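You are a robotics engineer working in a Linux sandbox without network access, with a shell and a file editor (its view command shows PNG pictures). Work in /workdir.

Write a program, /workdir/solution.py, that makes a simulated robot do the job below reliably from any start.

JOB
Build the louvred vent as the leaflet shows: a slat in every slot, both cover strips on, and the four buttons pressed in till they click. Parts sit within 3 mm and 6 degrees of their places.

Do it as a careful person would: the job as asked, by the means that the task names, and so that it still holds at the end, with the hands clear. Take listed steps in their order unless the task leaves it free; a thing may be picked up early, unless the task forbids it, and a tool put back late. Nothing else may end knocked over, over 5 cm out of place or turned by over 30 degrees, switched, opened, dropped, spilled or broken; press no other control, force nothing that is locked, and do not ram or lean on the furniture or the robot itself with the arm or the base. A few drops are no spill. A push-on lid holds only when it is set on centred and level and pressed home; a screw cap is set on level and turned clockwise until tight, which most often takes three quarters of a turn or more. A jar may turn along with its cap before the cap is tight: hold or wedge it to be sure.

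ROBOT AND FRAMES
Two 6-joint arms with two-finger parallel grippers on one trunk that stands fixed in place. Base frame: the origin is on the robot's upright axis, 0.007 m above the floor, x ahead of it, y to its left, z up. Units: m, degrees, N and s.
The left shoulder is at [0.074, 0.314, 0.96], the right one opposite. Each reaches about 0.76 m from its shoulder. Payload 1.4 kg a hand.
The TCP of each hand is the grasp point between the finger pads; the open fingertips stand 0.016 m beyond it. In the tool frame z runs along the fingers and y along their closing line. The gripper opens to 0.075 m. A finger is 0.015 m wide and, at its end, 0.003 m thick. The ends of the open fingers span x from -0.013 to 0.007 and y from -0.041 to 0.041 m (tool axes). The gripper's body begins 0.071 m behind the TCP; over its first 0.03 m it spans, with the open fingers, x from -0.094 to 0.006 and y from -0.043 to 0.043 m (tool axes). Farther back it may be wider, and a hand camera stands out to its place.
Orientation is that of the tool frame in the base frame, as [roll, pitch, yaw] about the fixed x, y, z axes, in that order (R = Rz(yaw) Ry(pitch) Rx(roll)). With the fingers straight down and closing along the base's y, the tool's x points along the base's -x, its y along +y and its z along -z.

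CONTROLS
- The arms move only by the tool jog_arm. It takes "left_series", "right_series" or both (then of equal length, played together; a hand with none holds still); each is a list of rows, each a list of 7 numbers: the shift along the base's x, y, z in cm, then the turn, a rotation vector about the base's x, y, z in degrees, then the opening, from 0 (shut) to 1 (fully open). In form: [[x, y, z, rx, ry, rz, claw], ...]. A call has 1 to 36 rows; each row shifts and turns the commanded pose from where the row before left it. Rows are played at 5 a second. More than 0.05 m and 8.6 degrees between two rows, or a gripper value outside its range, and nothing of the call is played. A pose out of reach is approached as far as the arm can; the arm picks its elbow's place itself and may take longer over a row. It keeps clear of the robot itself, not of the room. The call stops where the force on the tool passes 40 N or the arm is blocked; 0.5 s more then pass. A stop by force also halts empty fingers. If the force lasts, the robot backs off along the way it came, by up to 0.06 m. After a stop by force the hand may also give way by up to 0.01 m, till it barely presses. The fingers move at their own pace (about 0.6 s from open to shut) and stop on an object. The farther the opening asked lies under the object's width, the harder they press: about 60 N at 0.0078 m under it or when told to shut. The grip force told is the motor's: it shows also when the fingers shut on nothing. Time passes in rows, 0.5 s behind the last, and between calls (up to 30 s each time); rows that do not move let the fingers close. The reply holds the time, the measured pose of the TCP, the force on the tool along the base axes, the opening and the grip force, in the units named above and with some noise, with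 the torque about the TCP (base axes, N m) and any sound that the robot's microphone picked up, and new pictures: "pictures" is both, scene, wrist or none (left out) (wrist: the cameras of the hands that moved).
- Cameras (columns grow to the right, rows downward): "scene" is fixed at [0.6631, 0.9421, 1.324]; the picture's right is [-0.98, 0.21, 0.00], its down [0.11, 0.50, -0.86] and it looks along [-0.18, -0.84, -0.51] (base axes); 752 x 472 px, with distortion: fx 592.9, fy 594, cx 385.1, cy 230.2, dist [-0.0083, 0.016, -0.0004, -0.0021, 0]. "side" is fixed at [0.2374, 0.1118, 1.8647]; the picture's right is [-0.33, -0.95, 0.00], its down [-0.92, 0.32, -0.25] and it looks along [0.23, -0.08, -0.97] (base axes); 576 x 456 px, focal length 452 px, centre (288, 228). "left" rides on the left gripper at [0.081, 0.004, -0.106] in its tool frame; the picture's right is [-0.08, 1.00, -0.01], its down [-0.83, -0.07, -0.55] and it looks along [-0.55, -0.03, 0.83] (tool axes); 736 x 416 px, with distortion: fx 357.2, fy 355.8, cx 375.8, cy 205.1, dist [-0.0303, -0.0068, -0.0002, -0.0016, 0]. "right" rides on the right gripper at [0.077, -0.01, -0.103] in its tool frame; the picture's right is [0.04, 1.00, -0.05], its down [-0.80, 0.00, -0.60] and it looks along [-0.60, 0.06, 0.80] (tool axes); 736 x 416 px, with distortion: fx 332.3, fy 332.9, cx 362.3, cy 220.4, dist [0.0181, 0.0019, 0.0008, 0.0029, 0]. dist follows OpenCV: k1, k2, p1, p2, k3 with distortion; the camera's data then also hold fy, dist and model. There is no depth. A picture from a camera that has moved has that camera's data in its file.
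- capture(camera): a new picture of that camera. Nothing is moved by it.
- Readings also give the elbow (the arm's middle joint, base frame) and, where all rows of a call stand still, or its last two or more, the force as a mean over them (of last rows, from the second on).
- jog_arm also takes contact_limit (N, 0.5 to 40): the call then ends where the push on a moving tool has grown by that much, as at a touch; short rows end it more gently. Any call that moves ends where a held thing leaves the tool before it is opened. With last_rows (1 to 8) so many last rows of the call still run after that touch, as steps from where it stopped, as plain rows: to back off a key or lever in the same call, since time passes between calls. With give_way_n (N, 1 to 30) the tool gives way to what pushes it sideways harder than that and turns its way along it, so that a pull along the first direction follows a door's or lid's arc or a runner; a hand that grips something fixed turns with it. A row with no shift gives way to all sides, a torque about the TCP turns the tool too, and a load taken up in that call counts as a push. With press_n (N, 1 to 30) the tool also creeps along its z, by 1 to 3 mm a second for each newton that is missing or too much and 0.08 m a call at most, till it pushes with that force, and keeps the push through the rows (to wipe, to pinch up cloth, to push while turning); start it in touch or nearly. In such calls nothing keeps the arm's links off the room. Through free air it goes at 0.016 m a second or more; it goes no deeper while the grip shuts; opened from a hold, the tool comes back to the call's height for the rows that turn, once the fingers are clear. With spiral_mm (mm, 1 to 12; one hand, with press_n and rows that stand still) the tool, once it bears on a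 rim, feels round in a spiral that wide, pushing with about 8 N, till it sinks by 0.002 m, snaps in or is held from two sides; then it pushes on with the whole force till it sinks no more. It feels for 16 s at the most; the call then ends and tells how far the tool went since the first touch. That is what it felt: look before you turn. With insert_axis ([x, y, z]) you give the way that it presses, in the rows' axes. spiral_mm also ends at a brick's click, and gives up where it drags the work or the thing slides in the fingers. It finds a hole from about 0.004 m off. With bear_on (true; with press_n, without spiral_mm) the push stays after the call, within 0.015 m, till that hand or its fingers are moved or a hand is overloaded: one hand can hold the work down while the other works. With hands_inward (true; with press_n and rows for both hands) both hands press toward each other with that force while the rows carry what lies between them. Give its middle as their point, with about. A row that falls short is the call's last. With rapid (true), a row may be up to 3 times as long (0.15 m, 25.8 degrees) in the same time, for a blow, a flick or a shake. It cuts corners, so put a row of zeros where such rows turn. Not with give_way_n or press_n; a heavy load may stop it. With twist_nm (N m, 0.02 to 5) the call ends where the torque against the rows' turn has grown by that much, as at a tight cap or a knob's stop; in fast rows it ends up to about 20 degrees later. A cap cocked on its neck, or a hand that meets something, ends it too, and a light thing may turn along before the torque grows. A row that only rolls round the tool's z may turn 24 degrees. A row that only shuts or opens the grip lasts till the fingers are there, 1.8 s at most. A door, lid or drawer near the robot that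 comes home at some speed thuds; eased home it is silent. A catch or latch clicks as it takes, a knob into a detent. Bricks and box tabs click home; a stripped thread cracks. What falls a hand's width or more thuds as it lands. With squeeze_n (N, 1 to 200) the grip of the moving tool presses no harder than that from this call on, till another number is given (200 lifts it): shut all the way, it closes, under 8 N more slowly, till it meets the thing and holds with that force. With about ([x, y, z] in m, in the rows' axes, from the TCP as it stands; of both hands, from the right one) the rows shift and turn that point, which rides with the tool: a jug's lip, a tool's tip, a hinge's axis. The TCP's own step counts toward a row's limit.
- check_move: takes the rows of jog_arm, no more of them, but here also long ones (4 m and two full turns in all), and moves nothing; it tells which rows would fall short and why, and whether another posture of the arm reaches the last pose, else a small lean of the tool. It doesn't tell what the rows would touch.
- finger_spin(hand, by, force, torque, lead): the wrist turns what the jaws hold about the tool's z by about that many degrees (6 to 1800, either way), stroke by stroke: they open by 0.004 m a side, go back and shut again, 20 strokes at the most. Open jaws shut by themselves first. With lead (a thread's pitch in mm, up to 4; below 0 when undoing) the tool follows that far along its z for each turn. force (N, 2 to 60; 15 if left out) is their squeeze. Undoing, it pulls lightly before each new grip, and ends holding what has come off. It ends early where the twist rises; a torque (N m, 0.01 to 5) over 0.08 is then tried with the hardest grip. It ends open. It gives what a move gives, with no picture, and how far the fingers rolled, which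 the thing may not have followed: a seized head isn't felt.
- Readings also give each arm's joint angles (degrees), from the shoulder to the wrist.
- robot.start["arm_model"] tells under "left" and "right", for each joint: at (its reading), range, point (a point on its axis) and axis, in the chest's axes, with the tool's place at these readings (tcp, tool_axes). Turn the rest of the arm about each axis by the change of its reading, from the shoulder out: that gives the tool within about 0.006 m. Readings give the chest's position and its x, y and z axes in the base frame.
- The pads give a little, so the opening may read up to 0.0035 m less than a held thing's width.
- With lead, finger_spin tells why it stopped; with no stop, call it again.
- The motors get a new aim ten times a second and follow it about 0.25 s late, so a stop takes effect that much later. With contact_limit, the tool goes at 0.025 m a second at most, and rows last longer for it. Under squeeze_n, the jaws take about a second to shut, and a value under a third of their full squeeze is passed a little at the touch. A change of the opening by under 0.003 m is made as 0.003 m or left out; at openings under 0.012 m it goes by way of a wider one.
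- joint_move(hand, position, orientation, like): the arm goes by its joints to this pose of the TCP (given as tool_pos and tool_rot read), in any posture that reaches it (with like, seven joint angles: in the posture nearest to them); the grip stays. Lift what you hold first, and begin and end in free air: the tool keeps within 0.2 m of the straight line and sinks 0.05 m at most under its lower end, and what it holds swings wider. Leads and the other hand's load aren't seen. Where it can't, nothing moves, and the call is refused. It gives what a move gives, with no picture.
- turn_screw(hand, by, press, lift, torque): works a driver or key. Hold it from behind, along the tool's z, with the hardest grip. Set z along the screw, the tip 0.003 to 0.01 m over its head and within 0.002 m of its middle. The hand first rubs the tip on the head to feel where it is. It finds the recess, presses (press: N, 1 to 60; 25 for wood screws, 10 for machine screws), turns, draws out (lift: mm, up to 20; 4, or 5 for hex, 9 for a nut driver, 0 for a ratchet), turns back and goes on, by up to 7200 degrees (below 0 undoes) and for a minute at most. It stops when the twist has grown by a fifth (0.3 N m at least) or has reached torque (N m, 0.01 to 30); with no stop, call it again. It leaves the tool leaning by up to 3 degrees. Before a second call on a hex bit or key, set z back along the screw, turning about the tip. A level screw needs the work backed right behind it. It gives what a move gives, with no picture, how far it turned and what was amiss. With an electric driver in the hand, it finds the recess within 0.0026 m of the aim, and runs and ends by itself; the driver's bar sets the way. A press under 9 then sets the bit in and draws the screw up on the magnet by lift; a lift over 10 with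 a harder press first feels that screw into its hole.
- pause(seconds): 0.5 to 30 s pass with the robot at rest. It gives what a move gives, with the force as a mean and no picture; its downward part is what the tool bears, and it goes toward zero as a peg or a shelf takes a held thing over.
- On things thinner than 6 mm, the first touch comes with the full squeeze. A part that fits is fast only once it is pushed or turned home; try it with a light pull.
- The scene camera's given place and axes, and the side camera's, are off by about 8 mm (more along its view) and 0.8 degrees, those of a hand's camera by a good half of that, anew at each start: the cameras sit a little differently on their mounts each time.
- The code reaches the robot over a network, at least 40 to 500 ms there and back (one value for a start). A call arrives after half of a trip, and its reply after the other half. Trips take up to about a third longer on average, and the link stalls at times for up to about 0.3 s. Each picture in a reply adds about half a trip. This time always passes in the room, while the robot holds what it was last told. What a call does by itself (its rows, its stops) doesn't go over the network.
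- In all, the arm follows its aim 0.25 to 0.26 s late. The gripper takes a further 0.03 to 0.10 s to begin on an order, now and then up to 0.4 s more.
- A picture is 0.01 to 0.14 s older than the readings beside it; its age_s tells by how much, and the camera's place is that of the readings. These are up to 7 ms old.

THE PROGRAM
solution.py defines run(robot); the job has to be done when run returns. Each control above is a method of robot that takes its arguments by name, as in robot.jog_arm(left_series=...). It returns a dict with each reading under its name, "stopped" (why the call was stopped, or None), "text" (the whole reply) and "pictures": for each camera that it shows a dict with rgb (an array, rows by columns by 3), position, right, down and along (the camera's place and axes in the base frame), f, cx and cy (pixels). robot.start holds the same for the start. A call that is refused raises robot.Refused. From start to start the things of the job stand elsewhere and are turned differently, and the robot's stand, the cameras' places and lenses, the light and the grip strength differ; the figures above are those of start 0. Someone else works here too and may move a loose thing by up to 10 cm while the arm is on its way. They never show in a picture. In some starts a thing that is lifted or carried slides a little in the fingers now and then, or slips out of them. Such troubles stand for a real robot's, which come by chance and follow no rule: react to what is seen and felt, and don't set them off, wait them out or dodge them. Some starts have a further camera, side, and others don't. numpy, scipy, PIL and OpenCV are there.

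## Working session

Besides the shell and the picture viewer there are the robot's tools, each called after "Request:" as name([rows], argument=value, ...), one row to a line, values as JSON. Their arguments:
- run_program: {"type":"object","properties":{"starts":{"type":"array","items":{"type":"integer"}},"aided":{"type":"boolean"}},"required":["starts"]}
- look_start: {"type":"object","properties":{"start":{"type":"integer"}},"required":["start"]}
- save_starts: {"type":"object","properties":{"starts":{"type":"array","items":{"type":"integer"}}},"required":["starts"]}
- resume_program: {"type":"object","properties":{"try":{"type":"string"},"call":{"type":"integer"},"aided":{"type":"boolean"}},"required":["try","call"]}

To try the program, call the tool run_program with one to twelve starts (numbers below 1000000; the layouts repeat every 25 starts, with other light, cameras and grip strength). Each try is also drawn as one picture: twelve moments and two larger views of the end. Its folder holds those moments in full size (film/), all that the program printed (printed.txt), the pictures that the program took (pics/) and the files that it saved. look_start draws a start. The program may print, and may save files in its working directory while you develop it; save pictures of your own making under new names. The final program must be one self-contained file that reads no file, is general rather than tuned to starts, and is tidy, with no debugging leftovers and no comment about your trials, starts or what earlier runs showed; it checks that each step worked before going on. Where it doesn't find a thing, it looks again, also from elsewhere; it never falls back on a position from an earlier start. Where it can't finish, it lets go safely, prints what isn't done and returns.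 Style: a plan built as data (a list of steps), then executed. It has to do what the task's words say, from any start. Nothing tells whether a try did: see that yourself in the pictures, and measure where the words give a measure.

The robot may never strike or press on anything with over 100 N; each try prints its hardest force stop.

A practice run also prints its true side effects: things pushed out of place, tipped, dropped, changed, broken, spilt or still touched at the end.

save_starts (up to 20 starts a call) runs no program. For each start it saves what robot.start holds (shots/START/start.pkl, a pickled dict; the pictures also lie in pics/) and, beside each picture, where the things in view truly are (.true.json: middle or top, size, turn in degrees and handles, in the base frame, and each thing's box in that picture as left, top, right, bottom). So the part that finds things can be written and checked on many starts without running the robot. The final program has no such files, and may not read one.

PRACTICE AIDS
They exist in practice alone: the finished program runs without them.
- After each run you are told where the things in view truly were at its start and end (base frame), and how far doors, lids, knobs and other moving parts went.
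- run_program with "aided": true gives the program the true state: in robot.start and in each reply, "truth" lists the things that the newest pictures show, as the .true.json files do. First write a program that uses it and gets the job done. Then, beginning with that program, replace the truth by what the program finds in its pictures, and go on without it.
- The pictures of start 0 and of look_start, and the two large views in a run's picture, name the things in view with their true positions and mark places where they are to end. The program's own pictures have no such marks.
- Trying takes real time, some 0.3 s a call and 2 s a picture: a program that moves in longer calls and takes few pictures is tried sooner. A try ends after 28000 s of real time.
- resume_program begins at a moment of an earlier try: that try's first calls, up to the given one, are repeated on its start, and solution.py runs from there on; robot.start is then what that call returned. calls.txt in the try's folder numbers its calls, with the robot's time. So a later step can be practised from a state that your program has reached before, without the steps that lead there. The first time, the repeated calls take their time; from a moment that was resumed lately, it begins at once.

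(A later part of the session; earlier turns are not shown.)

```bash
cd /workdir && cat dev/src/d_vision.py dev/src/d_wsearch.py
```

```text
# ---------------------------------------------------------------- pictures

BOLD_REACH = 22     # a wider search heeds only the outlines of frame and board
CHANCE_SHARE = 0.3

# Usual look of each material: log brightness, log red/green, log green/blue.
LOOKS = np.array([[0.5, 0.2, 0.2], [0.0, 0.2, 0.08], [0.28, 0.55, 0.08], [0.28, 0.52, 0.1], [0.77, 0.16, 0.2],
                  [0.85, 0.26, 0.24], [0.85, 0.19, 0.28], [-0.6, 0.62, 0.1], [0.0, 0.1, 0.05], [-0.4, 0.05, -0.05]])
SCATTER = np.array([0.5, 0.11, 0.12])


def looks_of(rgb):
    r, g, b = np.moveaxis(np.asarray(rgb, np.float32) + 6, -1, 0)
    return np.stack([np.log(r + g + b), np.log(r / g), np.log(g / b)], axis=-1)


def camera_pose(picture):
    return pose(picture["position"], squared([picture["right"], picture["down"], picture["along"]]))


class Palette:
    """How the materials look to one camera; it learns that from the views that were fitted."""

    def __init__(self):
        self.looks, self.doubt = LOOKS.copy(), np.zeros_like(LOOKS)
        self.doubt[[NOTHING, ROBOT]] = 0.25, 0.15, 0.15
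        self.doubt[[RED, COVER, BEECH, TABLE, HOLE]] = 0.0, 0.03, 0.1
        self.samples = {material: [] for material in (RED, COVER, PALE, BEECH, TABLE)}

    def learn(self, view, bodies):
        pixels = view.grid(5).reshape(-1, 2)
        _, material, normal, _ = view.trace(bodies, view.rays(pixels))
        looks, material = looks_of(view.colours(pixels)), material * (normal[:, 2] > 0.5)
        if np.sum(material == BOARD) < 200:
            return
        board = np.median(looks[material == BOARD], axis=0)
        for each, samples in self.samples.items():
            if np.sum(material == each) > 20:
                samples.append(np.median(looks[material == each], axis=0) - board)
                self.looks[each], self.doubt[each] = LOOKS[BOARD] + np.median(samples, axis=0), 0.0

    def steps(self, material, depth, normal):
        """The change of look from one side of each edge to the other, and its scatter.

        Upright faces and those that lie deeper are darker, and red wood is redder in the shade.
        """
        deeper = np.tanh((depth[1] - depth[0]) / 0.015) * ~np.isin(material, (NOTHING, TABLE)).any(axis=0)
        light = 0.35 * (normal[1, :, 2] - normal[0, :, 2]) * (material != FINGER).all(axis=0) - 0.4 * deeper
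        step = self.looks[material[1]] - self.looks[material[0]]
        step[:, 0] += light
        step[:, 1] -= 0.2 * light * np.isin(material, (RED, COVER)).mean(axis=0)
        return step, SCATTER + 0.25 * np.abs(step) + self.doubt[material].sum(axis=0) + np.outer(np.abs(deeper), X / 5)


class View:
    """A picture, the place of its camera, and the robot's parts that hide some of it."""

    def __init__(self, picture, palette, place, covariance=None, screens=()):
        self.palette = palette
        self.image = cv2.GaussianBlur(picture["rgb"].astype(np.float32), (0, 0), 0.6)
        self.focal = np.array([picture["f"], picture.get("fy", picture["f"])])
        self.centre = np.array([picture["cx"], picture["cy"]]) - PIXEL_CENTRE
        self.dist = np.array(picture.get("dist", np.zeros(5)), float)
        self.size = np.array(self.image.shape[1::-1])
        self.place, self.covariance = place, covariance
        self.screens = list(screens)

    def project(self, points):
        """Pixels of points; those behind or far beside the camera land outside."""
        local = (np.asarray(points) - self.place[:3, 3]) @ self.place[:3, :3]
        x, y = np.moveaxis(np.clip(local[..., :2] / np.maximum(local[..., 2:], 1e-4), -1.5, 1.5), -1, 0)
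        k1, k2, p1, p2, k3 = self.dist
        r = np.minimum(x * x + y * y, 2.0)
        gain = 1 + r * (k1 + r * (k2 + r * k3))
        bent = np.stack([x * gain + 2 * p1 * x * y + p2 * (r + 2 * x * x),
                         y * gain + p1 * (r + 2 * y * y) + 2 * p2 * x * y], axis=-1)
        return np.where(local[..., 2:] > 0.01, bent * self.focal + self.centre, -1e3)

    def rays(self, pixels):
        flat = (np.asarray(pixels, float).reshape(-1, 1, 2) - self.centre) / self.focal
        flat = cv2.undistortPoints(flat, np.eye(3), self.dist)[:, 0]
        return unit(np.c_[flat, np.ones(len(flat))]) @ self.place[:3, :3].T

    def inside(self, pixels, margin=3):
        return np.all((pixels >= margin) & (pixels <= self.size - 1 - margin), axis=-1)

    def colours(self, pixels):
        grid = np.asarray(pixels, np.float32)
        flat = grid.reshape(len(grid), -1, 2)
        seen = cv2.remap(self.image, flat, None, cv2.INTER_LINEAR, borderMode=cv2.BORDER_REPLICATE)
        return seen.reshape(grid.shape[:-1] + (3,))

    def trace(self, bodies, rays):
        screens = [Body(s.shape, self.place @ s.place) for s in self.screens]
        return cast(list(bodies) + screens, self.place[:3, 3], rays)

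    def grid(self, step):
        return np.stack(np.meshgrid(*(np.arange(0, n, step) + (step - 1) / 2 for n in self.size)), axis=-1)

    def expected(self, bodies, step=4):
        """Pictures of the material that each pixel should show, and of its distance."""
        grid = self.grid(step)
        depth, material, _, _ = self.trace(bodies, self.rays(grid))
        return [np.kron(v.reshape(grid.shape[:2]), np.ones((step, step), int))[:self.size[1], :self.size[0]]
                for v in (material, depth)]


class Edges:
    """The models' edges that a view should show, and the steps of colour found across them."""

    def __init__(self, view, bodies, reach, only=None):
        self.view, self.reach = view, reach
        eye = view.place[:3, 3]
        parts = [self.facing(view, body, index) for index, body in enumerate(bodies) if only in (None, body)]
        local, points, across, owner = (np.concatenate(p) for p in zip(*parts))
        self.count = len(points)
        if not self.count:
            return
        pixels = view.project(points)
        probes = np.concatenate([pixels + across * s for s in (-1.0, 1.0, -3.0, 3.0)])
        rays = np.concatenate([unit(points - eye), view.rays(probes)])
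        depth, material, normal, hit = (a.reshape((5, len(points)) + a.shape[1:]) for a in view.trace(bodies, rays))
        distance = np.linalg.norm(points - eye, axis=1)
        clear = (depth[0] > distance - 0.5 * MM) & np.all((material != ROBOT) | (depth > distance), axis=0)
        differs = ((material[1] != material[2]) | (np.sum(normal[1] * normal[2], axis=1) < 0.75)
                   | (hit[1] != hit[2]) & (np.abs(depth[1] - depth[2]) > 0.012))
        plain = (material[1] == material[3]) & (material[2] == material[4])
        keep = clear & differs & plain
        if only:
            material = np.where(hit == owner, material, NOTHING)
        elif reach > BOLD_REACH:
            keep &= (material[1] != material[2]) & ~np.isin(material[1:3], (PALE, BEECH, HOLE)).any(axis=0)
        self.local, self.owner, self.across = local[keep], owner[keep], across[keep]
        self.pixels, self.count = pixels[keep], int(keep.sum())
        if self.count:
            self.search(*view.palette.steps(material[1:3, keep], depth[1:3, keep], normal[1:3, keep]))

    @staticmethod
    def facing(view, body, index):
        shape = body.shape
        sight = carry(inv(body.place), view.place[:3, 3]) - shape.points
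        a, b = np.sum(sight * shape.side_a, axis=1) > 0, np.sum(sight * shape.side_b, axis=1) > 0
        front = np.flatnonzero(np.where(shape.soft, a != b, a | b))
        pixels = view.project(carry(body.place, shape.points[front]))
        step = view.project(carry(body.place, (shape.points + shape.steps)[front])) - pixels
        length = np.linalg.norm(step, axis=1)
        keep = view.inside(pixels, 5) & (front * 0.618034 % 1 < length / 4) & (length < 100)
        local = shape.points[front[keep]]
        across = step[keep, ::-1] * [-1, 1] / length[keep, None]
        return local, carry(body.place, local), across, np.full(len(local), index)

    def search(self, wanted, scatter):
        """Scores every offset across each edge by how well its step of colour fits."""
        steps = np.arange(-self.reach - 3, self.reach + 4)
        line = self.pixels[:, None] + steps[:, None] * self.across[:, None]
        along = 1.3 * self.across[:, None, ::-1] * [1, -1]
        profile = sum(self.view.colours(line + along * t) for t in (-1, 0, 1)) / 3
        slope = np.linalg.norm(profile[:, 2:] - profile[:, :-2], axis=2)[:, 1:-1]
        before, here, after = slope[:, :-2], slope[:, 1:-1], slope[:, 2:]
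        one, other = (profile[:, :-6] + profile[:, 1:-5]) / 2, (profile[:, 6:] + profile[:, 5:-1]) / 2
        misfit = (looks_of(other) - looks_of(one) - wanted[:, None]) / scatter[:, None]
        contrast = here / (0.05 * (one + other).mean(axis=2) + 4)
        score = np.exp(-0.5 * np.sum(misfit ** 2, axis=2)) * contrast ** 2 / (1 + contrast ** 2)
        score *= (here >= before) & (here > after) & self.view.inside(line[:, 3:-3], 1)
        fine = 0.5 * (before - after) / np.minimum(before - 2 * here + after, -1e-6)
        best = np.argsort(-score, axis=1)[:, :5]
        self.profile = score
        self.scores = np.take_along_axis(score, best, axis=1)
        self.offsets = np.take_along_axis(steps[3:-3] + np.clip(fine, -0.5, 0.5), best, axis=1)

    def compare(self, bodies, sigma):
        """Weights, pixel errors, and the pixel motion for a shift of each edge point."""
        view = self.view
        points = np.empty_like(self.local)
        for index, body in enumerate(bodies):
            mine = self.owner == index
            points[mine] = carry(body.place, self.local[mine])
        moved = np.sum((view.project(points) - self.pixels) * self.across, axis=1)
        errors = self.offsets - moved[:, None]
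        belief = self.scores * np.exp(-0.5 * (errors / sigma) ** 2)
        total = belief.sum(axis=1)
        error = np.sum(belief * errors, axis=1) / (total + 1e-9)
        local = (points - view.place[:3, 3]) @ view.place[:3, :3]
        side = self.across * view.focal / local[:, 2:]
        motion = np.c_[side, -np.sum(side * local[:, :2], axis=1) / local[:, 2]] @ view.place[:3, :3].T
        return total / (total + 0.12), error, points, motion


class Fit:
    """Moves the views and bodies that have a covariance until the edges agree."""

    def __init__(self, views, bodies, reaches=(10, 5, 3), priors=None):
        self.views, self.bodies = views, bodies
        self.free = [v for v in views + bodies if v.covariance is not None]
        self.priors = priors or [v.place for v in self.free]
        for reach in reaches:
            self.edges = [e for e in (Edges(view, bodies, reach) for view in views) if e.count]
            for sigma in np.geomspace(reach * 0.5, max(0.7, reach * 0.15), 7):
                self.step(sigma)
        self.places = [item.place for item in self.free]

    def put(self, places):
        for item, place in zip(self.free, places):
            item.place = place
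        return self

    def step(self, sigma):
        size = 6 * len(self.free)
        normal, pull = np.zeros((size, size)), np.zeros(size)
        for edges in self.edges:
            weight, error, points, motion = edges.compare(self.bodies, sigma)
            rows = np.zeros((edges.count, size))
            for i, item in enumerate(self.free):
                sign = -1.0 if item is edges.view else (
                    (edges.owner == self.bodies.index(item))[:, None] if item in self.bodies else 0.0)
                rows[:, 6 * i:6 * i + 6] = sign * np.c_[motion, np.cross(points - item.place[:3, 3], motion)]
            weight = weight / (1.5 + 0.4 * sigma) ** 2
            normal += rows.T @ (rows * weight[:, None])
            pull += rows.T @ (weight * error)
        self.information = normal.copy()
        for i, (item, prior) in enumerate(zip(self.free, self.priors)):
            part = slice(6 * i, 6 * i + 6)
            firmness = np.linalg.inv(item.covariance)
            normal[part, part] += firmness
            pull[part] += firmness @ offset(prior, item.place)
        self.covariance = np.linalg.inv(normal)
        for item, twist in zip(self.free, (self.covariance @ pull).reshape(-1, 6)):
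            item.place = nudge(item.place, twist)

    def uncertainty(self, item):
        i = 6 * self.free.index(item)
        return self.covariance[i:i + 6, i:i + 6]

    def support(self, body=None, view=None):
        """How many edge points should show, and the share of them that was found."""
        found = [np.zeros(0)]
        for edges in self.edges:
            if view in (None, edges.view):
                weight = edges.compare(self.bodies, 1.0)[0]
                found.append(weight if body is None else weight[edges.owner == self.bodies.index(body)])
        found = np.concatenate(found)
        return len(found), found.sum() / max(1, len(found))

    def evidence(self):
        """The patches of the pictures in which edges were found, less those that chance would give."""
        total = 0.0
        for edges in self.edges:
            _, patch, count = np.unique(edges.pixels // 6 @ [1, 1000], return_inverse=True, return_counts=True)
            total += np.sum((edges.compare(self.bodies, 1.0)[0] - CHANCE_SHARE) / count[patch])
        return total


def best_fit(views, bodies, reaches, tries, plenty=1.0):
    """The best of fits begun from scattered guesses; it stops early at a support of plenty."""
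    free = [item for item in views + bodies if item.covariance is not None]
    priors = [item.place for item in free]
    chance, best = np.random.default_rng(0), None
    for attempt in range(tries):
        for item, prior in zip(free, priors):
            item.place = nudge(prior, chance.multivariate_normal(np.zeros(6), item.covariance) * (attempt > 0))
        fit = Fit(views, bodies, reaches, priors)
        merit = np.mean([fit.support(item if item in bodies else None, item if item in views else None)[1]
                         for item in [b for b in bodies if b in free] or views])
        if best is None or merit > best[0]:
            best = merit, fit
        if merit >= plenty:
            break
    return best[1].put(best[1].places)


def likely_twists(views, bodies, part, doubt, count=3):
    """Distinct twists, up to several times its doubt, that would bring a part's edges onto steps of colour."""
    tables, rates = [np.zeros((0, 81), np.float32)], [np.zeros((0, 6))]
    for edges in (Edges(view, bodies, 40, part) for view in views):
        if edges.count:
            _, _, points, motion = edges.compare(bodies, 1.0)
            tables.append(edges.profile.astype(np.float32))
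            rates.append(np.c_[motion, np.cross(points - part.place[:3, 3], motion)])
    table, rates = np.concatenate(tables), np.concatenate(rates) @ np.linalg.cholesky(doubt)
    if not len(table):
        return rates
    chance = np.random.default_rng(0)
    trials = chance.normal(0, 1, (6000, 6)) * chance.choice([0.5, 1, 2, 4], (6000, 6))
    gauge = np.linalg.qr(rates / np.sqrt(len(rates)), "r").T
    for blur in (4.0, 3.0, 2.2, 1.6, 1.2, 1.0):
        smooth = np.pad(cv2.GaussianBlur(table, (25, 1), blur) * 2.5 * blur, ((0, 0), (1, 1)))
        smooth = smooth / (smooth + 0.3)
        scores = smooth[np.arange(len(table)), np.clip(np.rint(trials @ rates.T).astype(int) + 41, 0, 82)].mean(axis=1)
        scores -= 0.01 * np.log1p(trials ** 2 / 3).sum(axis=1)
        best = trials[best_apart(trials @ gauge, scores, count, 3.0)]
        trials = trials[best_apart(trials @ gauge, scores, 15, 3.0, 8)]
        jitter = chance.multivariate_normal(np.zeros(6), np.linalg.inv(gauge @ gauge.T * 4 / blur ** 2 + np.eye(6)),
                                            (15, len(trials)))
        trials = np.r_[trials, (trials + jitter).reshape(-1, 6)]
    return best @ np.linalg.cholesky(doubt).T


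def sample(view, image, points, places):
    """An image's values at the points, for each of many places of them; NaN outside it."""
    world = np.einsum("pij,nj->pni", places[:, :3, :3], points) + places[:, None, :3, 3]
    pixels = view.project(world).astype(np.float32)
    return cv2.remap(image, pixels, None, cv2.INTER_NEAREST, borderValue=(np.nan,) * 4)


def level_places(xs, ys, z, yaws):
    return np.array([pose((x, y, z), turn) for turn in (rot(Z * yaw * DEG) for yaw in yaws) for x in xs for y in ys])


def guess_jig(view):
    """Likely places of the jig: a red frame on a dark board on a light table."""
    def ring(x, y, z, count):
        s = np.linspace(-1, 1, count)
        return [(a * x, b * y, z) for t in s for a, b in ((t, -1), (t, 1), (-1, t), (1, t))]

    frame = ring(84, 128, FRAME_TOP, 12)
    board = [(x, y, 0) for x in (-150, -125, 130) for y in np.linspace(-140, 380, 12)] + ring(20, 50, 0, 3)
    table = [(x - 10, y, z) for x, y, z in ring(182, 422, -10, 10)]
    wanted = np.repeat(LOOKS[[RED, BOARD, TABLE], :2], [len(frame), len(board), len(table)], axis=0)
    image = looks_of(cv2.GaussianBlur(view.image, (0, 0), 2))[..., :2].copy()
    image[view.expected([])[0] == ROBOT] = np.nan
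    places = level_places(np.arange(0.42, 0.7, 0.012), np.arange(-0.3, 0.3, 0.012), 0.75, np.arange(-24, 25, 3))
    seen = sample(view, image, np.array(frame + board + table) * MM, places)
    shown = np.isfinite(seen)
    count = shown.sum(axis=1, keepdims=True) + 1e-6
    a, b = (np.where(shown, v - np.where(shown, v, 0).sum(axis=1, keepdims=True) / count, 0) for v in (seen, wanted))
    match = (a * b).sum(axis=1) / np.sqrt((a * a).sum(axis=1) * (b * b).sum(axis=1) + 1e-6)
    marks = np.c_[places[:, :3, 3], 0.1 * places[:, :3, 0]]
    return places[best_apart(marks, match @ [0.4, 0.6] * count[:, 0, 0] ** 0.3, 5, 0.018)]


# ---------------------------------------------------------------- searching for loose parts

VOXEL = 4 * MM
SEARCHED = np.array([[-0.24, -0.5, -0.008], [0.24, 0.5, 0.08]])
TINTS = np.array([NOTHING, BOARD, RED, RED, PALE, PALE, PALE, BOARD, NOTHING, NOTHING])


def tints_seen(view, expected):
    """Each pixel's tint: dark board, red wood or light wood."""
    looks, palette = looks_of(cv2.GaussianBlur(view.image, (0, 0), 1.0)), view.palette
    board = expected == BOARD
    if board.any():
        looks = looks - np.median(looks[board], axis=0) + LOOKS[BOARD]
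    materials = [BOARD, RED, COVER, PALE, BEECH, TABLE]
    misfits = [np.sum(((looks - palette.looks[m]) / (SCATTER * (0.7, 1, 1) + palette.doubt[m])) ** 2, axis=-1)
               for m in materials]
    return TINTS[materials][np.argmin(misfits, axis=0)]


def evidence(view, bodies, tint, points):
    """For each point: above zero if the view shows the tint there unexpectedly, below if another."""
    expected, depth = view.expected(bodies)
    explained = cv2.dilate(np.isin(TINTS[expected], (tint, NOTHING)).astype(np.uint8), np.ones((5, 5))) > 0
    votes = np.where(tints_seen(view, expected) == tint, np.where(explained, 0.1, 1.0), -1.5)
    pixels = view.project(points)
    shown = np.flatnonzero(view.inside(pixels))
    columns, rows = np.rint(pixels[shown]).astype(int).T
    result = np.zeros(len(points))
    result[shown] = votes[rows, columns] * (np.linalg.norm(points[shown] - view.place[:3, 3], axis=1) < depth[rows, columns])
    return result


def guess_places(views, bodies, kind, count=4):
    """Places where a part could rest on the known bodies and explain what the views show, best first."""
    axes = [np.arange(low, high, VOXEL) for low, high in SEARCHED.T]
    grid = np.stack(np.meshgrid(*axes, indexing="ij"), axis=-1)
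    field = sum(evidence(view, bodies, kind.tint, grid.reshape(-1, 3)) for view in views).reshape(grid.shape[:3])
    sky = Z * 8.0
    rays = unit(grid[:, :, 0].reshape(-1, 3) - sky)
    ground = np.maximum(8.0 + cast(bodies, sky, rays)[0] * rays[:, 2], TABLE_TOP * MM).reshape(grid.shape[:2])

    def rest(trials):
        """Lowers each trial (x, y, yaw, pitch, roll) until it touches; gives scores, heights and rotations."""
        turns = Rotation.from_euler("ZYX", trials[:, 2:]).as_matrix() @ kind.lying
        beads = np.einsum("pij,nj->pni", turns, kind.beads[:, :3]) + np.c_[trials[:, :2], np.zeros(len(trials))][:, None]
        i, j = (np.clip(np.rint((beads[..., n] - axes[n][0]) / VOXEL).astype(int), 0, len(axes[n]) - 1) for n in (0, 1))
        heights = (ground[i, j] + kind.beads[:, 3] - beads[..., 2]).max(axis=1)
        k = np.clip(np.rint((beads[..., 2] + heights[:, None] - axes[2][0]) / VOXEL).astype(int), 0, len(axes[2]) - 1)
        return field[i, j, k].mean(axis=1) - 25 * (heights - ground[i, j].mean(axis=1)), heights, turns

    chance = np.random.default_rng(0)
    low = (grid[..., 2] > ground[..., None]) & (grid[..., 2] < ground[..., None] + 0.035)
    appeal = np.maximum(field * low, 0).max(axis=2).ravel() ** 2 + 1e-9
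    seeds = grid[:, :, 0, :2].reshape(-1, 2)[chance.choice(len(appeal), 20000, p=appeal / appeal.sum())]
    trials = np.c_[seeds, chance.uniform(-np.pi, np.pi, len(seeds)),
                   chance.normal(0, kind.tilts, (len(seeds), 2)) * (chance.random((len(seeds), 2)) < 0.4)]
    for size in (1.0, 0.7, 0.5, 0.3, 0.2, 0.1):
        trials = trials[best_apart(trials[:, :2], rest(trials)[0], 12, 0.03, 25)]
        jitter = chance.normal(0, 1, (12, len(trials), 5)) * (chance.random((12, len(trials), 5)) < 0.5)
        trials = np.r_[trials, (trials + jitter * size * [0.012, 0.012, 0.12, *kind.tilts / 2]).reshape(-1, 5)]
    scores, heights, turns = rest(trials)
    return [(scores[i], pose((*trials[i, :2], heights[i]), turns[i])) for i in best_apart(trials[:, :2], scores, count, 0.015)]


def best_apart(marks, scores, count, apart, each=1):
    """Indices of the best few in each of the best neighbourhoods."""
    left, chosen = np.argsort(-scores), []
    while len(left) and count:
        near = np.linalg.norm(marks[left] - marks[left[0]], axis=1) < apart
        chosen, left, count = chosen + list(left[near][:each]), left[~near], count - 1
    return chosen
```

```bash
cd /workdir && cat dev/src/e_arm.py dev/src/f_hands.py
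```

```text
# ---------------------------------------------------------------- arms

JOINTS = [0, 1, 3, 4, 5, 6]
FULL_GAP = 0.075
SLACK = np.array([0.15, 0.42, 0.3, 0.3, 0.22, 0.22]) * DEG     # how far friction holds a joint back
STIFFNESS = np.array([80.0, 80.0, 80.0, 10.0, 10.0, 10.0])     # N m per radian
PLAY = 0.13 * DEG
BACKLASH = np.array([0.13, 0.02, 0.01, 0.0, 0.05, 0.03]) * DEG
DROOP = np.array([0, 0.15, 0, 0, 0, 0]) * DEG
ROW_UNITS = np.repeat([0.01, DEG], 3)
DOWN = np.diag([-1.0, 1.0, -1.0])


def pointing(yaw=0.0, pitch=0.0):
    """The tool pointing down, then pitched forward and turned left (degrees)."""
    return rot(Z * yaw * DEG) @ rot(-Y * pitch * DEG) @ DOWN


class Arm:
    """One arm's kinematics in the base frame, its readings, and what it was last told."""

    def __init__(self, name, start):
        self.name, self.side = name, 1 if name == "left" else -1
        model = start["arm_model"][name]
        chest = pose(start["chest position"], squared(start["chest axes"]))
        self.rest = np.radians(model["at"])[JOINTS]
        self.limits = np.radians(model["range"])[JOINTS].T
        self.limits[0, 2] = 20 * DEG     # a straighter elbow follows its aim poorly
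        self.points = carry(chest, np.array(model["point"])[JOINTS])
        self.axes = unit(np.array(model["axis"])[JOINTS]) @ chest[:3, :3].T
        self.rest_tool = chest @ pose(model["tcp"], squared(model["tool_axes"]))
        self.joints, self.play = self.rest, np.zeros(6)
        self.read(start)
        self.lose_aim()
        self.claw = min(1.0, self.gap / FULL_GAP)

    def lose_aim(self):
        """Takes the arm to be aimed at where it stands, for want of better knowledge."""
        self.aim, self.told = self.joints, self.forward(self.joints)
        self.trim, self.adrift = np.zeros(6), True

    def read(self, reply):
        turn = Rotation.from_euler("xyz", reply[self.name + "_tool_rot"], degrees=True).as_matrix()
        self.reading = pose(reply[self.name + "_tool_pos"], turn)
        joints = self.solve(self.reading, np.radians(reply[self.name + "_joint angles"])[JOINTS], (-9, 9))[0]
        self.play = np.clip(self.play + (joints - self.joints) / PLAY, -1, 1)
        self.joints = joints
        self.gap = reply[self.name + "_finger_gap"]

    def chain(self, joints):
        """The tool's pose, and a point and the direction of each joint's axis."""
        turn, shift, points, axes = np.eye(3), np.zeros(3), [], []
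        for point, axis, angle in zip(self.points, self.axes, joints - self.rest):
            points.append(turn @ point + shift)
            axes.append(turn @ axis)
            turn = turn @ rot(axis * angle)
            shift = points[-1] - turn @ point
        return pose(shift, turn) @ self.rest_tool, np.array(points), np.array(axes)

    def forward(self, joints):
        return self.chain(joints)[0]

    def jacobian(self, joints):
        tool, points, axes = self.chain(joints)
        return tool, np.c_[np.cross(axes, tool[:3, 3] - points), axes].T

    def weights(self, joints):
        """Roughly the torque that the arm's weight puts on each joint."""
        tool, points, axes = self.chain(joints)
        places = np.array([(points[1] + points[2]) / 2, (points[2] + points[3]) / 2, points[3], points[4],
                           points[5], carry(tool, [-0.04, 0, -0.1])])
        borne = np.array([1.2, 1.2, 0.45, 0.4, 0.4, 0.6]) * (np.array([1, 2, 2, 3, 4, 5]) >= np.arange(6)[:, None])
        levers = borne @ places - borne.sum(axis=1)[:, None] * points
        return 9.81 * np.sum(np.cross(levers, -Z) * axes, axis=1)

    def solve(self, tool, joints, limits):
        """The joints within the limits that come nearest to a pose, and by how much they miss it."""
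        scale = np.array([1, 1, 1, 0.2, 0.2, 0.2])
        for _ in range(30):
            here, jacobian = self.jacobian(joints)
            error = offset(tool, here) * scale
            if np.linalg.norm(error) < 1e-5:
                break
            jacobian = jacobian * scale[:, None]
            for _ in range(2):
                step = np.linalg.solve(jacobian.T @ jacobian + 1e-5 * np.eye(6), jacobian.T @ error)
                jacobian = jacobian * np.where(step < 0, joints > limits[0], joints < limits[1])
            before, joints = joints, np.clip(joints + step * min(1, 0.5 / (np.abs(step).max() + 1e-12)), *limits)
            if np.abs(joints - before).max() < 1e-4 and np.linalg.norm(error) > 1e-3:
                break
        return joints, np.linalg.norm(error)

    def posture_toward(self, point):
        """A relaxed posture from which to solve for poses near a point."""
        reach = point - self.points[0]
        return np.array([np.arctan2(reach[1], reach[0]) * self.axes[0, 2], 45 * DEG, 70 * DEG, 45 * DEG, 90 * DEG, 0])

    def aim_for(self, joints, before):
        """Where to aim, coming from before, for friction and backlash to leave the arm at these joints."""
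        way = np.tanh((joints - before) / (0.08 * DEG))
        return joints + DROOP + self.trim + SLACK * way + BACKLASH * (way - np.abs(way) * self.play)

    def rows_to(self, joints, pace):
        """Rows that lead the aim to these joints, starting and ending gently; the robot heeds two decimals."""
        joints = np.clip(joints, self.limits[0] - [0, 0, 5 * DEG, 0, 0, 0], self.limits[1])
        marks = [self.forward(self.aim + (joints - self.aim) * s) for s in np.linspace(0, 1, 7)]
        moves = np.array([offset(b, a) for a, b in zip(marks, marks[1:])])
        need = 6 * max(np.linalg.norm(moves[:, :3], axis=1).max() / (0.04 * pace),
                       np.linalg.norm(moves[:, 3:], axis=1).max() / (7.5 * DEG * pace))
        count = int(np.ceil(need + 1e-9))
        shares = np.ones(count) if count < 3 else np.r_[0.35, 0.7, np.ones(count - 2), 0.65, 0.3]
        rows = []
        for share in np.cumsum(shares) / shares.sum():
            row = np.round(offset(self.forward(self.aim + (joints - self.aim) * share), self.told) / ROW_UNITS, 2)
            self.told = nudge(self.told, row * ROW_UNITS)
            rows.append([*row.tolist(), self.claw])
        self.aim = joints
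        return rows

    def still(self, count=1):
        return [[0.0] * 6 + [self.claw]] * count


# ---------------------------------------------------------------- calibration
# A hand's errors, in rows of six: joint offsets, sag per N m, backlash, the twist about the shoulder
# by which the arm was trued up, and its camera's twist about the TCP.

TWIST_UNITS = np.repeat([MM, DEG], 3)
ERROR_UNITS = np.vstack([np.full((3, 6), DEG), TWIST_UNITS, TWIST_UNITS])
USUAL_ERRORS = ERROR_UNITS * [[0, 0.3, 0.1, 0, 0, 0], [0, 0.035, 0.01, 0.37, 0.7, 0],
                              -BACKLASH / DEG, [0] * 6, [-0.6, 0, -1, 0, -0.1, 0]]
ERROR_RANGES = ERROR_UNITS * [[1.3, 0.7, 0.5, 3.7, 1.4, 3.7], [0.001, 0.02, 0.02, 0.2, 0.3, 0.001],
                              [0.04, 0.04, 0.04, 0.05, 0.06, 0.06], [30, 30, 30, 3, 3, 3], [0.6] * 3 + [0.4] * 3]
JIG_RANGES = TWIST_UNITS * [300, 300, 100, 0.2, 0.2, 30]
TRUEING_LIMIT = 0.15     # near full stretch the trueing shrinks, so that it turns no joint by more than this
UNMODELLED = spread(0.45, 0.12)


def swing(arm, turn=np.eye(3)):
    """Takes a twist in turned axes to the twist that it gives at the end of a lever arm."""
    return np.block([[turn, -cross_matrix(arm) @ turn], [np.zeros((3, 3)), turn]])


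class Hand(Arm):
    """An arm with its camera, the errors of its readings, and the part it holds."""

    def __init__(self, name, start):
        super().__init__(name, start)
        self.firmness, self.usual = self.foreknowledge()
        self.errors = self.usual.copy()
        self.palette = Palette()
        self.mount = self.find_mount(start["pictures"][name])
        self.part, self.grip, self.width = None, None, 0.0

    def foreknowledge(self):
        """How firmly and where the errors are expected: they cancel for a tool that points down ahead of the arm."""
        firmness = np.diag(ERROR_RANGES.ravel() ** -2)
        pull = firmness @ USUAL_ERRORS.ravel()
        for place in itertools.product((0.25, 0.45), [self.points[0, 1]], (0.78, 0.95)):
            joints, _ = self.solve(pose(place, DOWN), self.posture_toward(np.array(place)), self.limits)
            rates = self.jacobian(joints)[1][:3] @ self.influences(joints, np.zeros(6)) / (1.5 * MM)
            firmness[:24, :24] += rates.T @ rates
        return firmness, np.linalg.solve(firmness, pull)

    def find_mount(self, picture):
        """Where the camera sits on the tool, from the fingertips' outline in its picture."""
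        told = inv(self.reading) @ camera_pose(picture)
        view = View(picture, self.palette, told, spread(4, 0.4), [Body(FINGER_ROOTS, inv(told))])
        best_fit([view], gripper(np.eye(4), self.gap, FINGERTIPS)[:2], (20, 10, 4), tries=5)
        return view.place

    def influences(self, joints, play):
        """How each of the arm's errors turns the joints."""
        tool, jacobian = self.jacobian(joints)
        trueing = np.linalg.solve(jacobian + 1e-9 * np.eye(6), swing(tool[:3, 3] - self.points[1]))
        return np.hstack([np.eye(6), np.diag(self.weights(joints)), np.diag(play), trueing])

    def deviation(self, influences):
        """How far the joints are from their readings, and how that changes with the errors."""
        rates = influences.copy()
        trueing = rates[:, 18:] @ self.errors[18:24]
        most = np.abs(trueing).argmax()
        if abs(trueing[most]) > TRUEING_LIMIT:
            share = TRUEING_LIMIT / abs(trueing[most])
            rates[:, 18:] = share * (rates[:, 18:] - np.outer(trueing / trueing[most], rates[most, 18:]))
            trueing = share * trueing
        return rates[:, :18] @ self.errors[:18] + trueing, rates

    def error_at(self, joints):
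        return self.deviation(self.influences(joints, self.play))[0]

    def camera_on_tool(self):
        return nudge(np.eye(4), self.errors[24:]) @ self.mount


class Calibration:
    """The jig's place and both hands' errors, fitted to all that the cameras have seen."""

    def __init__(self, hands):
        self.hands = hands
        self.jig = np.eye(4)
        self.sightings = []
        self.firmness = block_diag(np.diag(JIG_RANGES ** -2), *(hand.firmness for hand in hands))
        self.covariance = np.linalg.inv(self.firmness)

    def knows(self, hand):
        return any(sighting[0] is hand for sighting in self.sightings)

    def tool(self, hand, joints=None):
        """Where the tool truly is, in the jig's axes."""
        joints = hand.joints if joints is None else joints
        return inv(self.jig) @ hand.forward(joints + hand.error_at(joints))

    def joints_for(self, hand, tool, margin, near=None):
        """The readings, a margin inside their limits, that bring the tool nearest to a pose; and its miss."""
        goal = self.jig @ tool
        joints = hand.posture_toward(goal[:3, 3]) if near is None else near
        error = hand.error_at(joints)
        for _ in range(2):
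            limits = hand.limits + [np.maximum(error + margin, 0), np.minimum(error - margin, 0)]
            true, miss = hand.solve(goal, joints + error, limits)
            if miss > 0.03:
                return true - error, miss
            error = hand.error_at(true - hand.error_at(true - error))
            joints = true - error
        return joints, miss

    def camera(self, hand, joints, influences):
        """The camera's pose in the jig's axes, and how it moves with each unknown."""
        error, by_error = hand.deviation(influences)
        tool, jacobian = hand.jacobian(joints + error)
        camera = tool @ hand.camera_on_tool()
        arm, first = camera[:3, 3] - tool[:3, 3], 6 + 30 * self.hands.index(hand)
        rates = np.zeros((6, len(self.firmness)))
        rates[:, :6] = -swing(camera[:3, 3] - self.jig[:3, 3])
        rates[:, first:first + 30] = np.hstack([swing(arm) @ jacobian @ by_error, swing(arm, tool[:3, :3])])
        return inv(self.jig) @ camera, np.kron(np.eye(2), self.jig[:3, :3].T) @ rates

    def expect(self, hand):
        """Where the hand's camera should be now, and the covariance of that."""
        camera, rates = self.camera(hand, hand.joints, hand.influences(hand.joints, hand.play))
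        return camera, rates @ self.covariance @ rates.T + UNMODELLED

    def add(self, hand, seen, covariance):
        if not self.sightings:
            self.jig = self.expect(hand)[0] @ inv(seen)
        self.sightings.append((hand, hand.joints, hand.influences(hand.joints, hand.play), seen,
                               np.linalg.inv(covariance + UNMODELLED)))
        for trust in (1e4, 1e3, 100, 20) if len(self.sightings) < 20 else (60, 20):
            self.refit(trust)

    def refit(self, trust):
        tilt = np.cross(Z, self.jig[:3, 2])
        strain = np.r_[0, 0, 0, tilt, np.ravel([hand.errors - hand.usual for hand in self.hands])]
        normal, pull = self.firmness.copy(), -self.firmness @ strain
        for hand, joints, influences, seen, weight in self.sightings:
            camera, rates = self.camera(hand, joints, influences)
            error = offset(seen, camera)
            weight = weight / (1 + error @ weight @ error / trust)
            normal += rates.T @ weight @ rates
            pull += rates.T @ weight @ error
        self.covariance = np.linalg.inv(normal)
        step = self.covariance @ pull
        self.jig = nudge(self.jig, step[:6])
        for hand, change in zip(self.hands, step[6:].reshape(-1, 30)):
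            hand.errors += change
```

```bash
cd /workdir && cat dev/src/g_cell.py dev/src/h_survey.py
```

```text
# ---------------------------------------------------------------- the work cell

SLIDE = spread(np.array([2.5, 0.9, 2.5]), np.array([0.8, 3.5, 0.8]))


class Setback(Exception):
    """A step did not work out; it may be tried again."""


class Part(Body):
    """A loose part. Its place may be unknown; its seat is where it was seen fitted."""

    def __init__(self, kind, place, known=True):
        super().__init__(kind.shape, place)
        self.kind, self.known, self.seat = kind, known, None


def between_pads(grip):
    """A held part's pose on the tool once the pads have centred and squared it."""
    normal = grip[:3, np.abs(grip[1, :3]).argmax()]
    normal = normal * np.sign(normal[1])
    touch = FINGERTIP * MM
    touch = touch - normal * ((touch - grip[:3, 3]) @ normal)
    return pose(touch * [1, 0, 1]) @ pose(rotation=rot(np.cross(normal, Y))) @ pose(-touch) @ grip


class Cell:
    """The robot, the jig and the parts. All poses are true ones, in the jig's axes."""

    def __init__(self, robot):
        self.robot = robot
        self.hands = self.left, self.right = [Hand(name, robot.start) for name in ("left", "right")]
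        self.calibration = Calibration(self.hands)
        self.fixtures = [Body(FRAME), Body(JIG)]
        self.parts = ([Part(SLATS, place) for place in RACK_PLACES]
                      + [Part(STRIPS, pose(STRIP_STORE), known=False) for _ in STRIP_PLACES]
                      + [Part(BUTTONS, place) for place in BLOCK_PLACES])
        self.clicks = 0

    def other(self, hand):
        return self.right if hand is self.left else self.left

    def holder(self):
        return next((hand for hand in self.hands if hand.part), None)

    def tool(self, hand):
        return self.calibration.tool(hand)

    def shoulder(self, hand):
        return carry(inv(self.calibration.jig), hand.points[0])

    def joints_for(self, hand, tool, near=None):
        """The joints that come nearest to a pose."""
        joints, miss = self.calibration.joints_for(hand, tool, 0.5 * DEG, near)
        if miss > 0.025:
            raise Setback(f"a pose is out of the {hand.name} hand's reach")
        return joints

    def reaches(self, hand, *tools, margin=4 * DEG):
        return all(self.calibration.joints_for(hand, tool, margin)[1] < 1e-4 for tool in tools)

    def filled(self, seat):
        return any(part.seat is seat for part in self.parts)

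    def bodies(self, without=()):
        return self.fixtures + [part for part in self.parts if part.known and part not in without]

    def obstacles(self, hand, without=()):
        other = self.other(hand)
        return self.bodies((hand.part, *without)) + gripper(self.tool(other), other.gap) + [Body(BACKDROP)]

    def moving(self, hand, tool, gap=None):
        load = [Body(hand.part.shape, tool @ hand.grip)] if hand.part else []
        return gripper(tool, hand.gap if gap is None else gap) + load

    def crowded(self, hand, tool, distance):
        """Whether the hand would there be within this distance of the other hand."""
        other = self.other(hand)
        return clearance(self.moving(hand, tool), self.moving(other, self.tool(other)), distance) < distance

    def has_room(self, tool, gap, part):
        """Whether the fingers fit there, with the part between them, and the palm keeps clear of everything."""
        *fingers, palm = gripper(tool, gap)
        leeway = 0.005 if part in (self.left.part, self.right.part) else 0.0
        return (clearance(fingers, self.bodies([part])) > -0.002 - leeway
                and clearance([palm], self.bodies([part] if leeway else [])) > 0.004 - leeway)

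    # ------------------------------------------------------------ moving

    def take_in(self, reply):
        for hand in self.hands:
            hand.read(reply)
            if hand.part:
                hand.part.place = self.tool(hand) @ hand.grip
        self.clicks += len(re.findall("heard:.*(snap|click)", reply["text"]))
        return reply

    def send(self, hand, rows):
        """Plays rows; raises if they were cut short or a held part has gone."""
        for first in range(0, len(rows), 36):
            series = {hand.name + "_series": rows[first:first + 36]}
            reply = self.take_in(self.robot.jog_arm(pictures="none", **series))
            if reply["stopped"] or "out of reach" in reply["text"]:
                hand.lose_aim()
                self.take_in(self.robot.pause(seconds=0.5))
                self.check_grips()
                raise Setback(f"the {hand.name} hand was stopped: {reply['stopped']}")
            self.check_grips()

    def check_grips(self):
        for hand in self.hands:
            if hand.part and hand.gap < 0.3 * hand.width:
                part, hand.part = hand.part, None
                part.known = self.other(hand).part is part
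                hand.lose_aim()
                raise Setback(f"a {part.kind.name} slipped out of the {hand.name} hand")

    def anchor(self, hand):
        """Gives the arm an absolute command, so that its aim is known exactly."""
        hand.lose_aim()
        self.take_in(self.robot.joint_move(
            hand=hand.name, position=hand.told[:3, 3].tolist(), like=np.degrees(np.insert(hand.aim, 2, 0)).tolist(),
            orientation=Rotation.from_matrix(hand.told[:3, :3]).as_euler("xyz", degrees=True).tolist()))
        hand.adrift = False

    def push_offset(self, hand, joints, force, point):
        """How far past its place each joint must be aimed for a point of the tool to push with this force."""
        tool, jacobian = hand.jacobian(joints)
        force = self.calibration.jig[:3, :3] @ force
        return jacobian.T @ np.r_[force, np.cross(tool[:3, :3] @ point, force)] / STIFFNESS

    def lead(self, hand, *stages, pace=0.15, rest=1):
        """Leads the tool through stages: a pose, or a pose, a force to push with and where on the tool."""
        aims, joints = [], hand.joints
        for stage in stages:
            tool, *push = stage if isinstance(stage, tuple) else (stage,)
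            before, joints = joints, self.joints_for(hand, tool, joints)
            aims.append(hand.aim_for(joints, before) + (self.push_offset(hand, joints, *push) if push else 0))
        self.send(hand, [row for aim in aims for row in hand.rows_to(aim, pace)] + hand.still(rest))

    def miss(self, hand, tool, points, scale):
        """The worst distance of these points of the tool from where they should be."""
        return np.linalg.norm((carry(self.tool(hand), points) - carry(tool, points)) * scale, axis=1).max()

    def settle(self, hand, tool, tolerance, points=((0, 0, 0),), scale=(1, 1, 1), tries=6):
        """Corrects the pose until the joints' friction leaves it close enough."""
        for attempt in range(tries):
            if self.miss(hand, tool, points, scale) < tolerance * (1 + 0.6 * attempt / tries):
                return
            short = self.joints_for(hand, tool, hand.joints) - hand.joints
            self.check_arrival(hand, hand.joints + short)
            hand.trim = hand.trim + 0.25 * short * min(1, 1.5 * DEG / np.abs(short).max())
            self.lead(hand, tool)

    def check_arrival(self, hand, joints):
        if np.linalg.norm((hand.forward(joints) - hand.reading)[:3, 3]) > 0.018:
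            self.relax(hand)
            raise Setback(f"the {hand.name} hand was held up")

    def relax(self, hand):
        """Takes all push off the tool."""
        self.send(hand, hand.rows_to(hand.joints, 0.5) + hand.still())

    def room_along(self, hand, route):
        """The least clearance on the way through these postures, less what is wanted away from its two ends."""
        obstacles, worst = self.obstacles(hand), 1.0
        ends = [self.calibration.tool(hand, route[i]) for i in (0, -1)]
        rooms = [min(clearance(self.moving(hand, end), obstacles), 0.005) - 0.003 for end in ends]
        for a, b in zip(route, route[1:]):
            for share in np.linspace(0, 1, 3 + int(np.abs(b - a).max() / (3 * DEG)))[1:]:
                tool = self.calibration.tool(hand, a + (b - a) * share)
                wanted = min(room + 0.25 * np.linalg.norm((tool - end)[:3, 3]) for room, end in zip(rooms, ends))
                worst = min(worst, clearance(self.moving(hand, tool), obstacles) - min(wanted, 0.02))
        return worst

    def best_route(self, hand, tool):
        """The room on a way to a pose that rises and draws back as far as needed, and that way's postures."""
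        goal, here = self.joints_for(hand, tool), self.tool(hand)
        routes = []
        for steps in ((0, 0), (0, 1), (1, 0), (1, 1), (0, 2), (2, 0), (2, 2), (1, 3), (3, 1), (3, 3), (4, 4)):
            route = [hand.joints, goal]
            for n, end in zip(steps, (here, tool)):
                back = unit((self.shoulder(hand) - end[:3, 3]) * [1, 1, 0])
                via = pose(Z * 0.04 * min(n, 3) + back * 0.012 * n * (n - 1)) @ end
                route[-1:-1] = [self.calibration.joints_for(hand, via, 2 * DEG)[0]] if n else []
            routes.append((self.room_along(hand, route), route))
            if routes[-1][0] > 0:
                break
        return max(routes, key=lambda entry: entry[0])

    def travel(self, hand, tool, gap=None, may_ask_way=True):
        """Goes to a pose through free air; if the other hand is in the way, that one is parked first."""
        room, route = self.best_route(hand, tool)
        if may_ask_way and (room < -0.003 or self.crowded(hand, tool, 0.012)):
            self.park(self.other(hand), may_ask_way=False)
            room, route = self.best_route(hand, tool)
        if room < -0.015:
            raise Setback(f"the {hand.name} hand has no free way")
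        if gap is not None:
            hand.claw = gap / FULL_GAP
        hand.trim = np.zeros(6)
        aims = route[1:-1] + [hand.aim_for(route[-1], route[-2])]
        self.send(hand, [row for aim in aims for row in hand.rows_to(aim, 0.8)] + hand.still())
        self.check_arrival(hand, route[-1])
        if hand.adrift and clearance(self.moving(hand, self.tool(hand)), self.obstacles(hand)) > 0.02:
            self.anchor(hand)

    def go_by_readings(self, hand, tool):
        """Goes straight to a pose in the base frame; for high poses, while the jig's place isn't known."""
        joints, _ = hand.solve(tool, hand.posture_toward(tool[:3, 3]), hand.limits + [[3 * DEG], [-3 * DEG]])
        hand.claw = 1.0
        self.send(hand, hand.rows_to(joints, 0.8) + hand.still())
        if hand.adrift:
            self.anchor(hand)

    def park(self, hand, may_ask_way=True):
        """Draws a hand back, high and to its own side."""
        tool = pose((0.3, 0.4 * hand.side, 0.98), pointing(0, 8))
        if not self.calibration.knows(hand):
            self.go_by_readings(hand, tool)
        elif np.linalg.norm(hand.reading[:3, 3] - tool[:3, 3]) > 0.06:
            self.travel(hand, inv(self.calibration.jig) @ tool, may_ask_way=may_ask_way)

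    def shift(self, hand, *vectors, pace=0.3):
        """Moves the tool along straight legs, as far as the arm reaches."""
        here, joints, rows = self.tool(hand), hand.joints, []
        for total in np.cumsum(vectors, axis=0):
            before, joints = joints, self.calibration.joints_for(hand, pose(total) @ here, 0.5 * DEG, joints)[0]
            rows += hand.rows_to(hand.aim_for(joints, before), pace)
        self.send(hand, rows)

    def set_gap(self, hand, gap):
        hand.claw = min(1.0, gap / FULL_GAP)
        self.send(hand, hand.still(2))

    def grip(self, hand, part):
        """Shuts the fingers on a part and checks that it is between them."""
        grip, opened = inv(self.tool(hand)) @ part.place, hand.gap
        width = part.kind.size[np.abs(grip[1, :3]).argmax()]
        self.set_gap(hand, 0.0)
        if not width - 0.0045 < hand.gap < width + 0.002:
            self.set_gap(hand, opened)
            raise Setback(f"the {hand.name} hand missed a {part.kind.name}")
        hand.part, hand.width, hand.grip = part, width, between_pads(inv(self.tool(hand)) @ part.place)

    def release(self, hand, spare):
        hand.part = None
        self.set_gap(hand, hand.width + spare)

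    # ------------------------------------------------------------ seeing

    def view(self, hand):
        picture = self.robot.capture(camera=hand.name)["pictures"][hand.name]
        place, covariance = self.calibration.expect(hand)
        screens = [Body(body.shape, inv(place) @ body.place)
                   for each in self.hands for body in gripper(self.tool(each), each.gap)]
        view = View(picture, hand.palette, place, covariance, screens)
        view.hand = hand
        return view

    def fitted(self, views):
        unsure = max(np.trace(view.covariance[:3, :3]) for view in views) > (2.5 * MM) ** 2
        return best_fit(views, self.bodies(), *(((28, 10, 6, 3), 6) if unsure else ((12, 6, 3), 1)), plenty=0.6)

    def learn(self, fit):
        """Improves the calibration and the palettes from the views that match the fixtures well."""
        for view in fit.views:
            counts, shares = np.array([fit.support(body, view) for body in self.fixtures]).T
            if counts.sum() > 250 and counts @ shares > 0.45 * counts.sum():
                self.calibration.add(view.hand, view.place, fit.uncertainty(view))
                view.palette.learn(view, [body for body in self.bodies() if fit.support(body, view)[1] > 0.2])

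    def look(self, hand):
        view = self.view(hand)
        self.learn(self.fitted([view]))
        return view

    def sight(self, hands, part, doubt, *guesses):
        """Looks for a part where it should be, then farther off and where it might be; tells whether it is there."""
        views, expected, part.covariance = [self.view(hand) for hand in hands], part.place, doubt
        best = first = self.fitted(views)
        most = first.evidence() + 3
        loosest = (np.diag(doubt) * np.repeat([1, 0.01], 3)).argmax()
        stride = doubt[loosest] / np.sqrt(doubt[loosest, loosest])
        for centre, strides in [(c, 0) for c in (expected, *guesses)] + [(expected, n) for n in (2, -2, 4, -4, 7, -7)]:
            if strides and np.mean([best.put(best.places).support(part, view)[1] for view in views]) > 0.68:
                break
            first.put(first.places)
            part.place = nudge(centre, stride * strides)
            for twist in likely_twists(views, self.bodies(), part, doubt) + stride * strides:
                surprise = 1 + twist @ np.linalg.solve(doubt, twist) / 6
                first.put(first.places)
                part.place, part.covariance = nudge(centre, twist), doubt * surprise
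                fit = Fit(views, self.bodies(), (5, 3), first.priors[:-1] + [centre])
                merit = fit.evidence() - 4 * np.log(surprise) - 12 * (centre is not expected)
                most, best = max((most, best), (merit, fit), key=lambda entry: entry[0])
        count, share = best.put(best.places).support(part)
        there = share * min(1, count / 12) > 0.55
        self.learn(best)
        part.place, part.covariance = part.place if there else expected, None
        for hand in self.hands:
            if hand.part is part:
                hand.grip = inv(self.tool(hand)) @ part.place
        return there

    def sight_held(self, hand):
        """Measures with both cameras how a held part has slid and turned between the pads."""
        tool = self.tool(hand)
        lever = swing(hand.part.place[:3, 3] - carry(tool, Z * 0.008), tool[:3, :3])
        if not self.sight(self.hands, hand.part, lever @ SLIDE @ lever.T):
            raise Setback(f"the {hand.part.kind.name} in the {hand.name} hand was not made out")

    def vantage(self, hand, points, yaw, pitch, distance):
        """A free pose, near the wished one, from which the hand's camera sees these points."""
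        middle, camera = np.mean(points, axis=0), hand.camera_on_tool()
        obstacles, best = self.obstacles(hand), (-1e9, None)
        changes = itertools.product((0, -20, 20, -40, 40, -65, 65), (0, -12, 12, -24, 24), (0, 0.04, 0.09, 0.15))
        for cost, change in sorted((np.linalg.norm(np.divide(c, (50, 30, 0.08))), c) for c in changes):
            if -cost < best[0]:
                break
            turn = pointing(yaw + change[0], pitch + change[1])
            tool = pose(middle - turn @ (camera[:3, 3] + SIGHT * (distance + change[2])), turn)
            if not self.reaches(hand, tool) or clearance(self.moving(hand, tool, FULL_GAP), obstacles) < 0.025:
                continue
            eye = tool @ camera
            rays = np.asarray(points) - eye[:3, 3]
            local = rays @ eye[:3, :3]
            depth = cast(obstacles + gripper(tool, FULL_GAP), eye[:3, 3], unit(rays))[0]
            framed = np.all(np.abs(local[:, :2]) < local[:, 2:] * FIELD, axis=1)
            seen = framed & (depth > np.linalg.norm(rays, axis=1) - 4 * MM)
            best = max(best, (-cost - 6 * np.mean(~seen), tool), key=lambda entry: entry[0])
        if best[1] is None:
            raise Setback(f"the {hand.name} hand has no place to look from")
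        return best[1]

    def watch(self, hand, points, yaw, pitch, distance):
        """Brings a free hand's camera to bear on some points; its yaw counts toward the other arm."""
        self.travel(hand, self.vantage(hand, points, -yaw * hand.side, pitch, distance), gap=FULL_GAP)


# ---------------------------------------------------------------- finding the jig

STRETCHED = np.radians([60, 33, 66, 90, 0])


def sight_jig(cell, hand):
    """Finds the jig in an overview, knowing nothing of its place."""
    for x, y, yaw in ((0.37, 0.17, -10), (0.36, 0.08, 0), (0.35, 0.24, -25), (0.4, 0.0, -15)):
        cell.go_by_readings(hand, pose((x, y * hand.side, 0.97), pointing(yaw * hand.side, 5)))
        view = cell.view(hand)
        view.screens = gripper(inv(hand.camera_on_tool()), hand.gap)
        view.place = told = cell.calibration.jig @ view.place
        view.covariance, found = spread(15, 3), []
        for guess in guess_jig(view):
            view.place = inv(guess) @ told
            fit = best_fit([view], cell.bodies(), (32, 24, 8, 4), 2)
            count, share = fit.support()
            found.append((share * min(1, count / 600), view.place, fit.uncertainty(view)))
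        support, view.place, covariance = max(found, key=lambda entry: entry[0])
        if support > 0.5:
            cell.calibration.add(hand, view.place, covariance)
            hand.palette.learn(view, cell.bodies())
            return
    raise Setback(f"the {hand.name} camera doesn't show the jig")


def survey(cell):
    """Finds the jig with each hand, then looks at it from several sides to learn the arms' errors."""
    for hand in (cell.left, cell.right):
        cell.park(cell.other(hand))
        if not cell.calibration.knows(hand):
            sight_jig(cell, hand)
        for y, yaw, pitch, distance in ((0.12, 15, 10, 0.3), (0.03, 60, 20, 0.27), (0.02, 90, 30, 0.22),
                                        (0.24, -15, 15, 0.24), (0.15, 0, 30, 0.22)):
            cell.watch(hand, [(0, y * hand.side, 0.05)], yaw, pitch, distance)
            cell.look(hand)
        heading = hand.posture_toward(cell.calibration.jig[:3, 3])[0]
        cell.travel(hand, cell.calibration.tool(hand, np.r_[heading, STRETCHED]))
        cell.look(hand)
```

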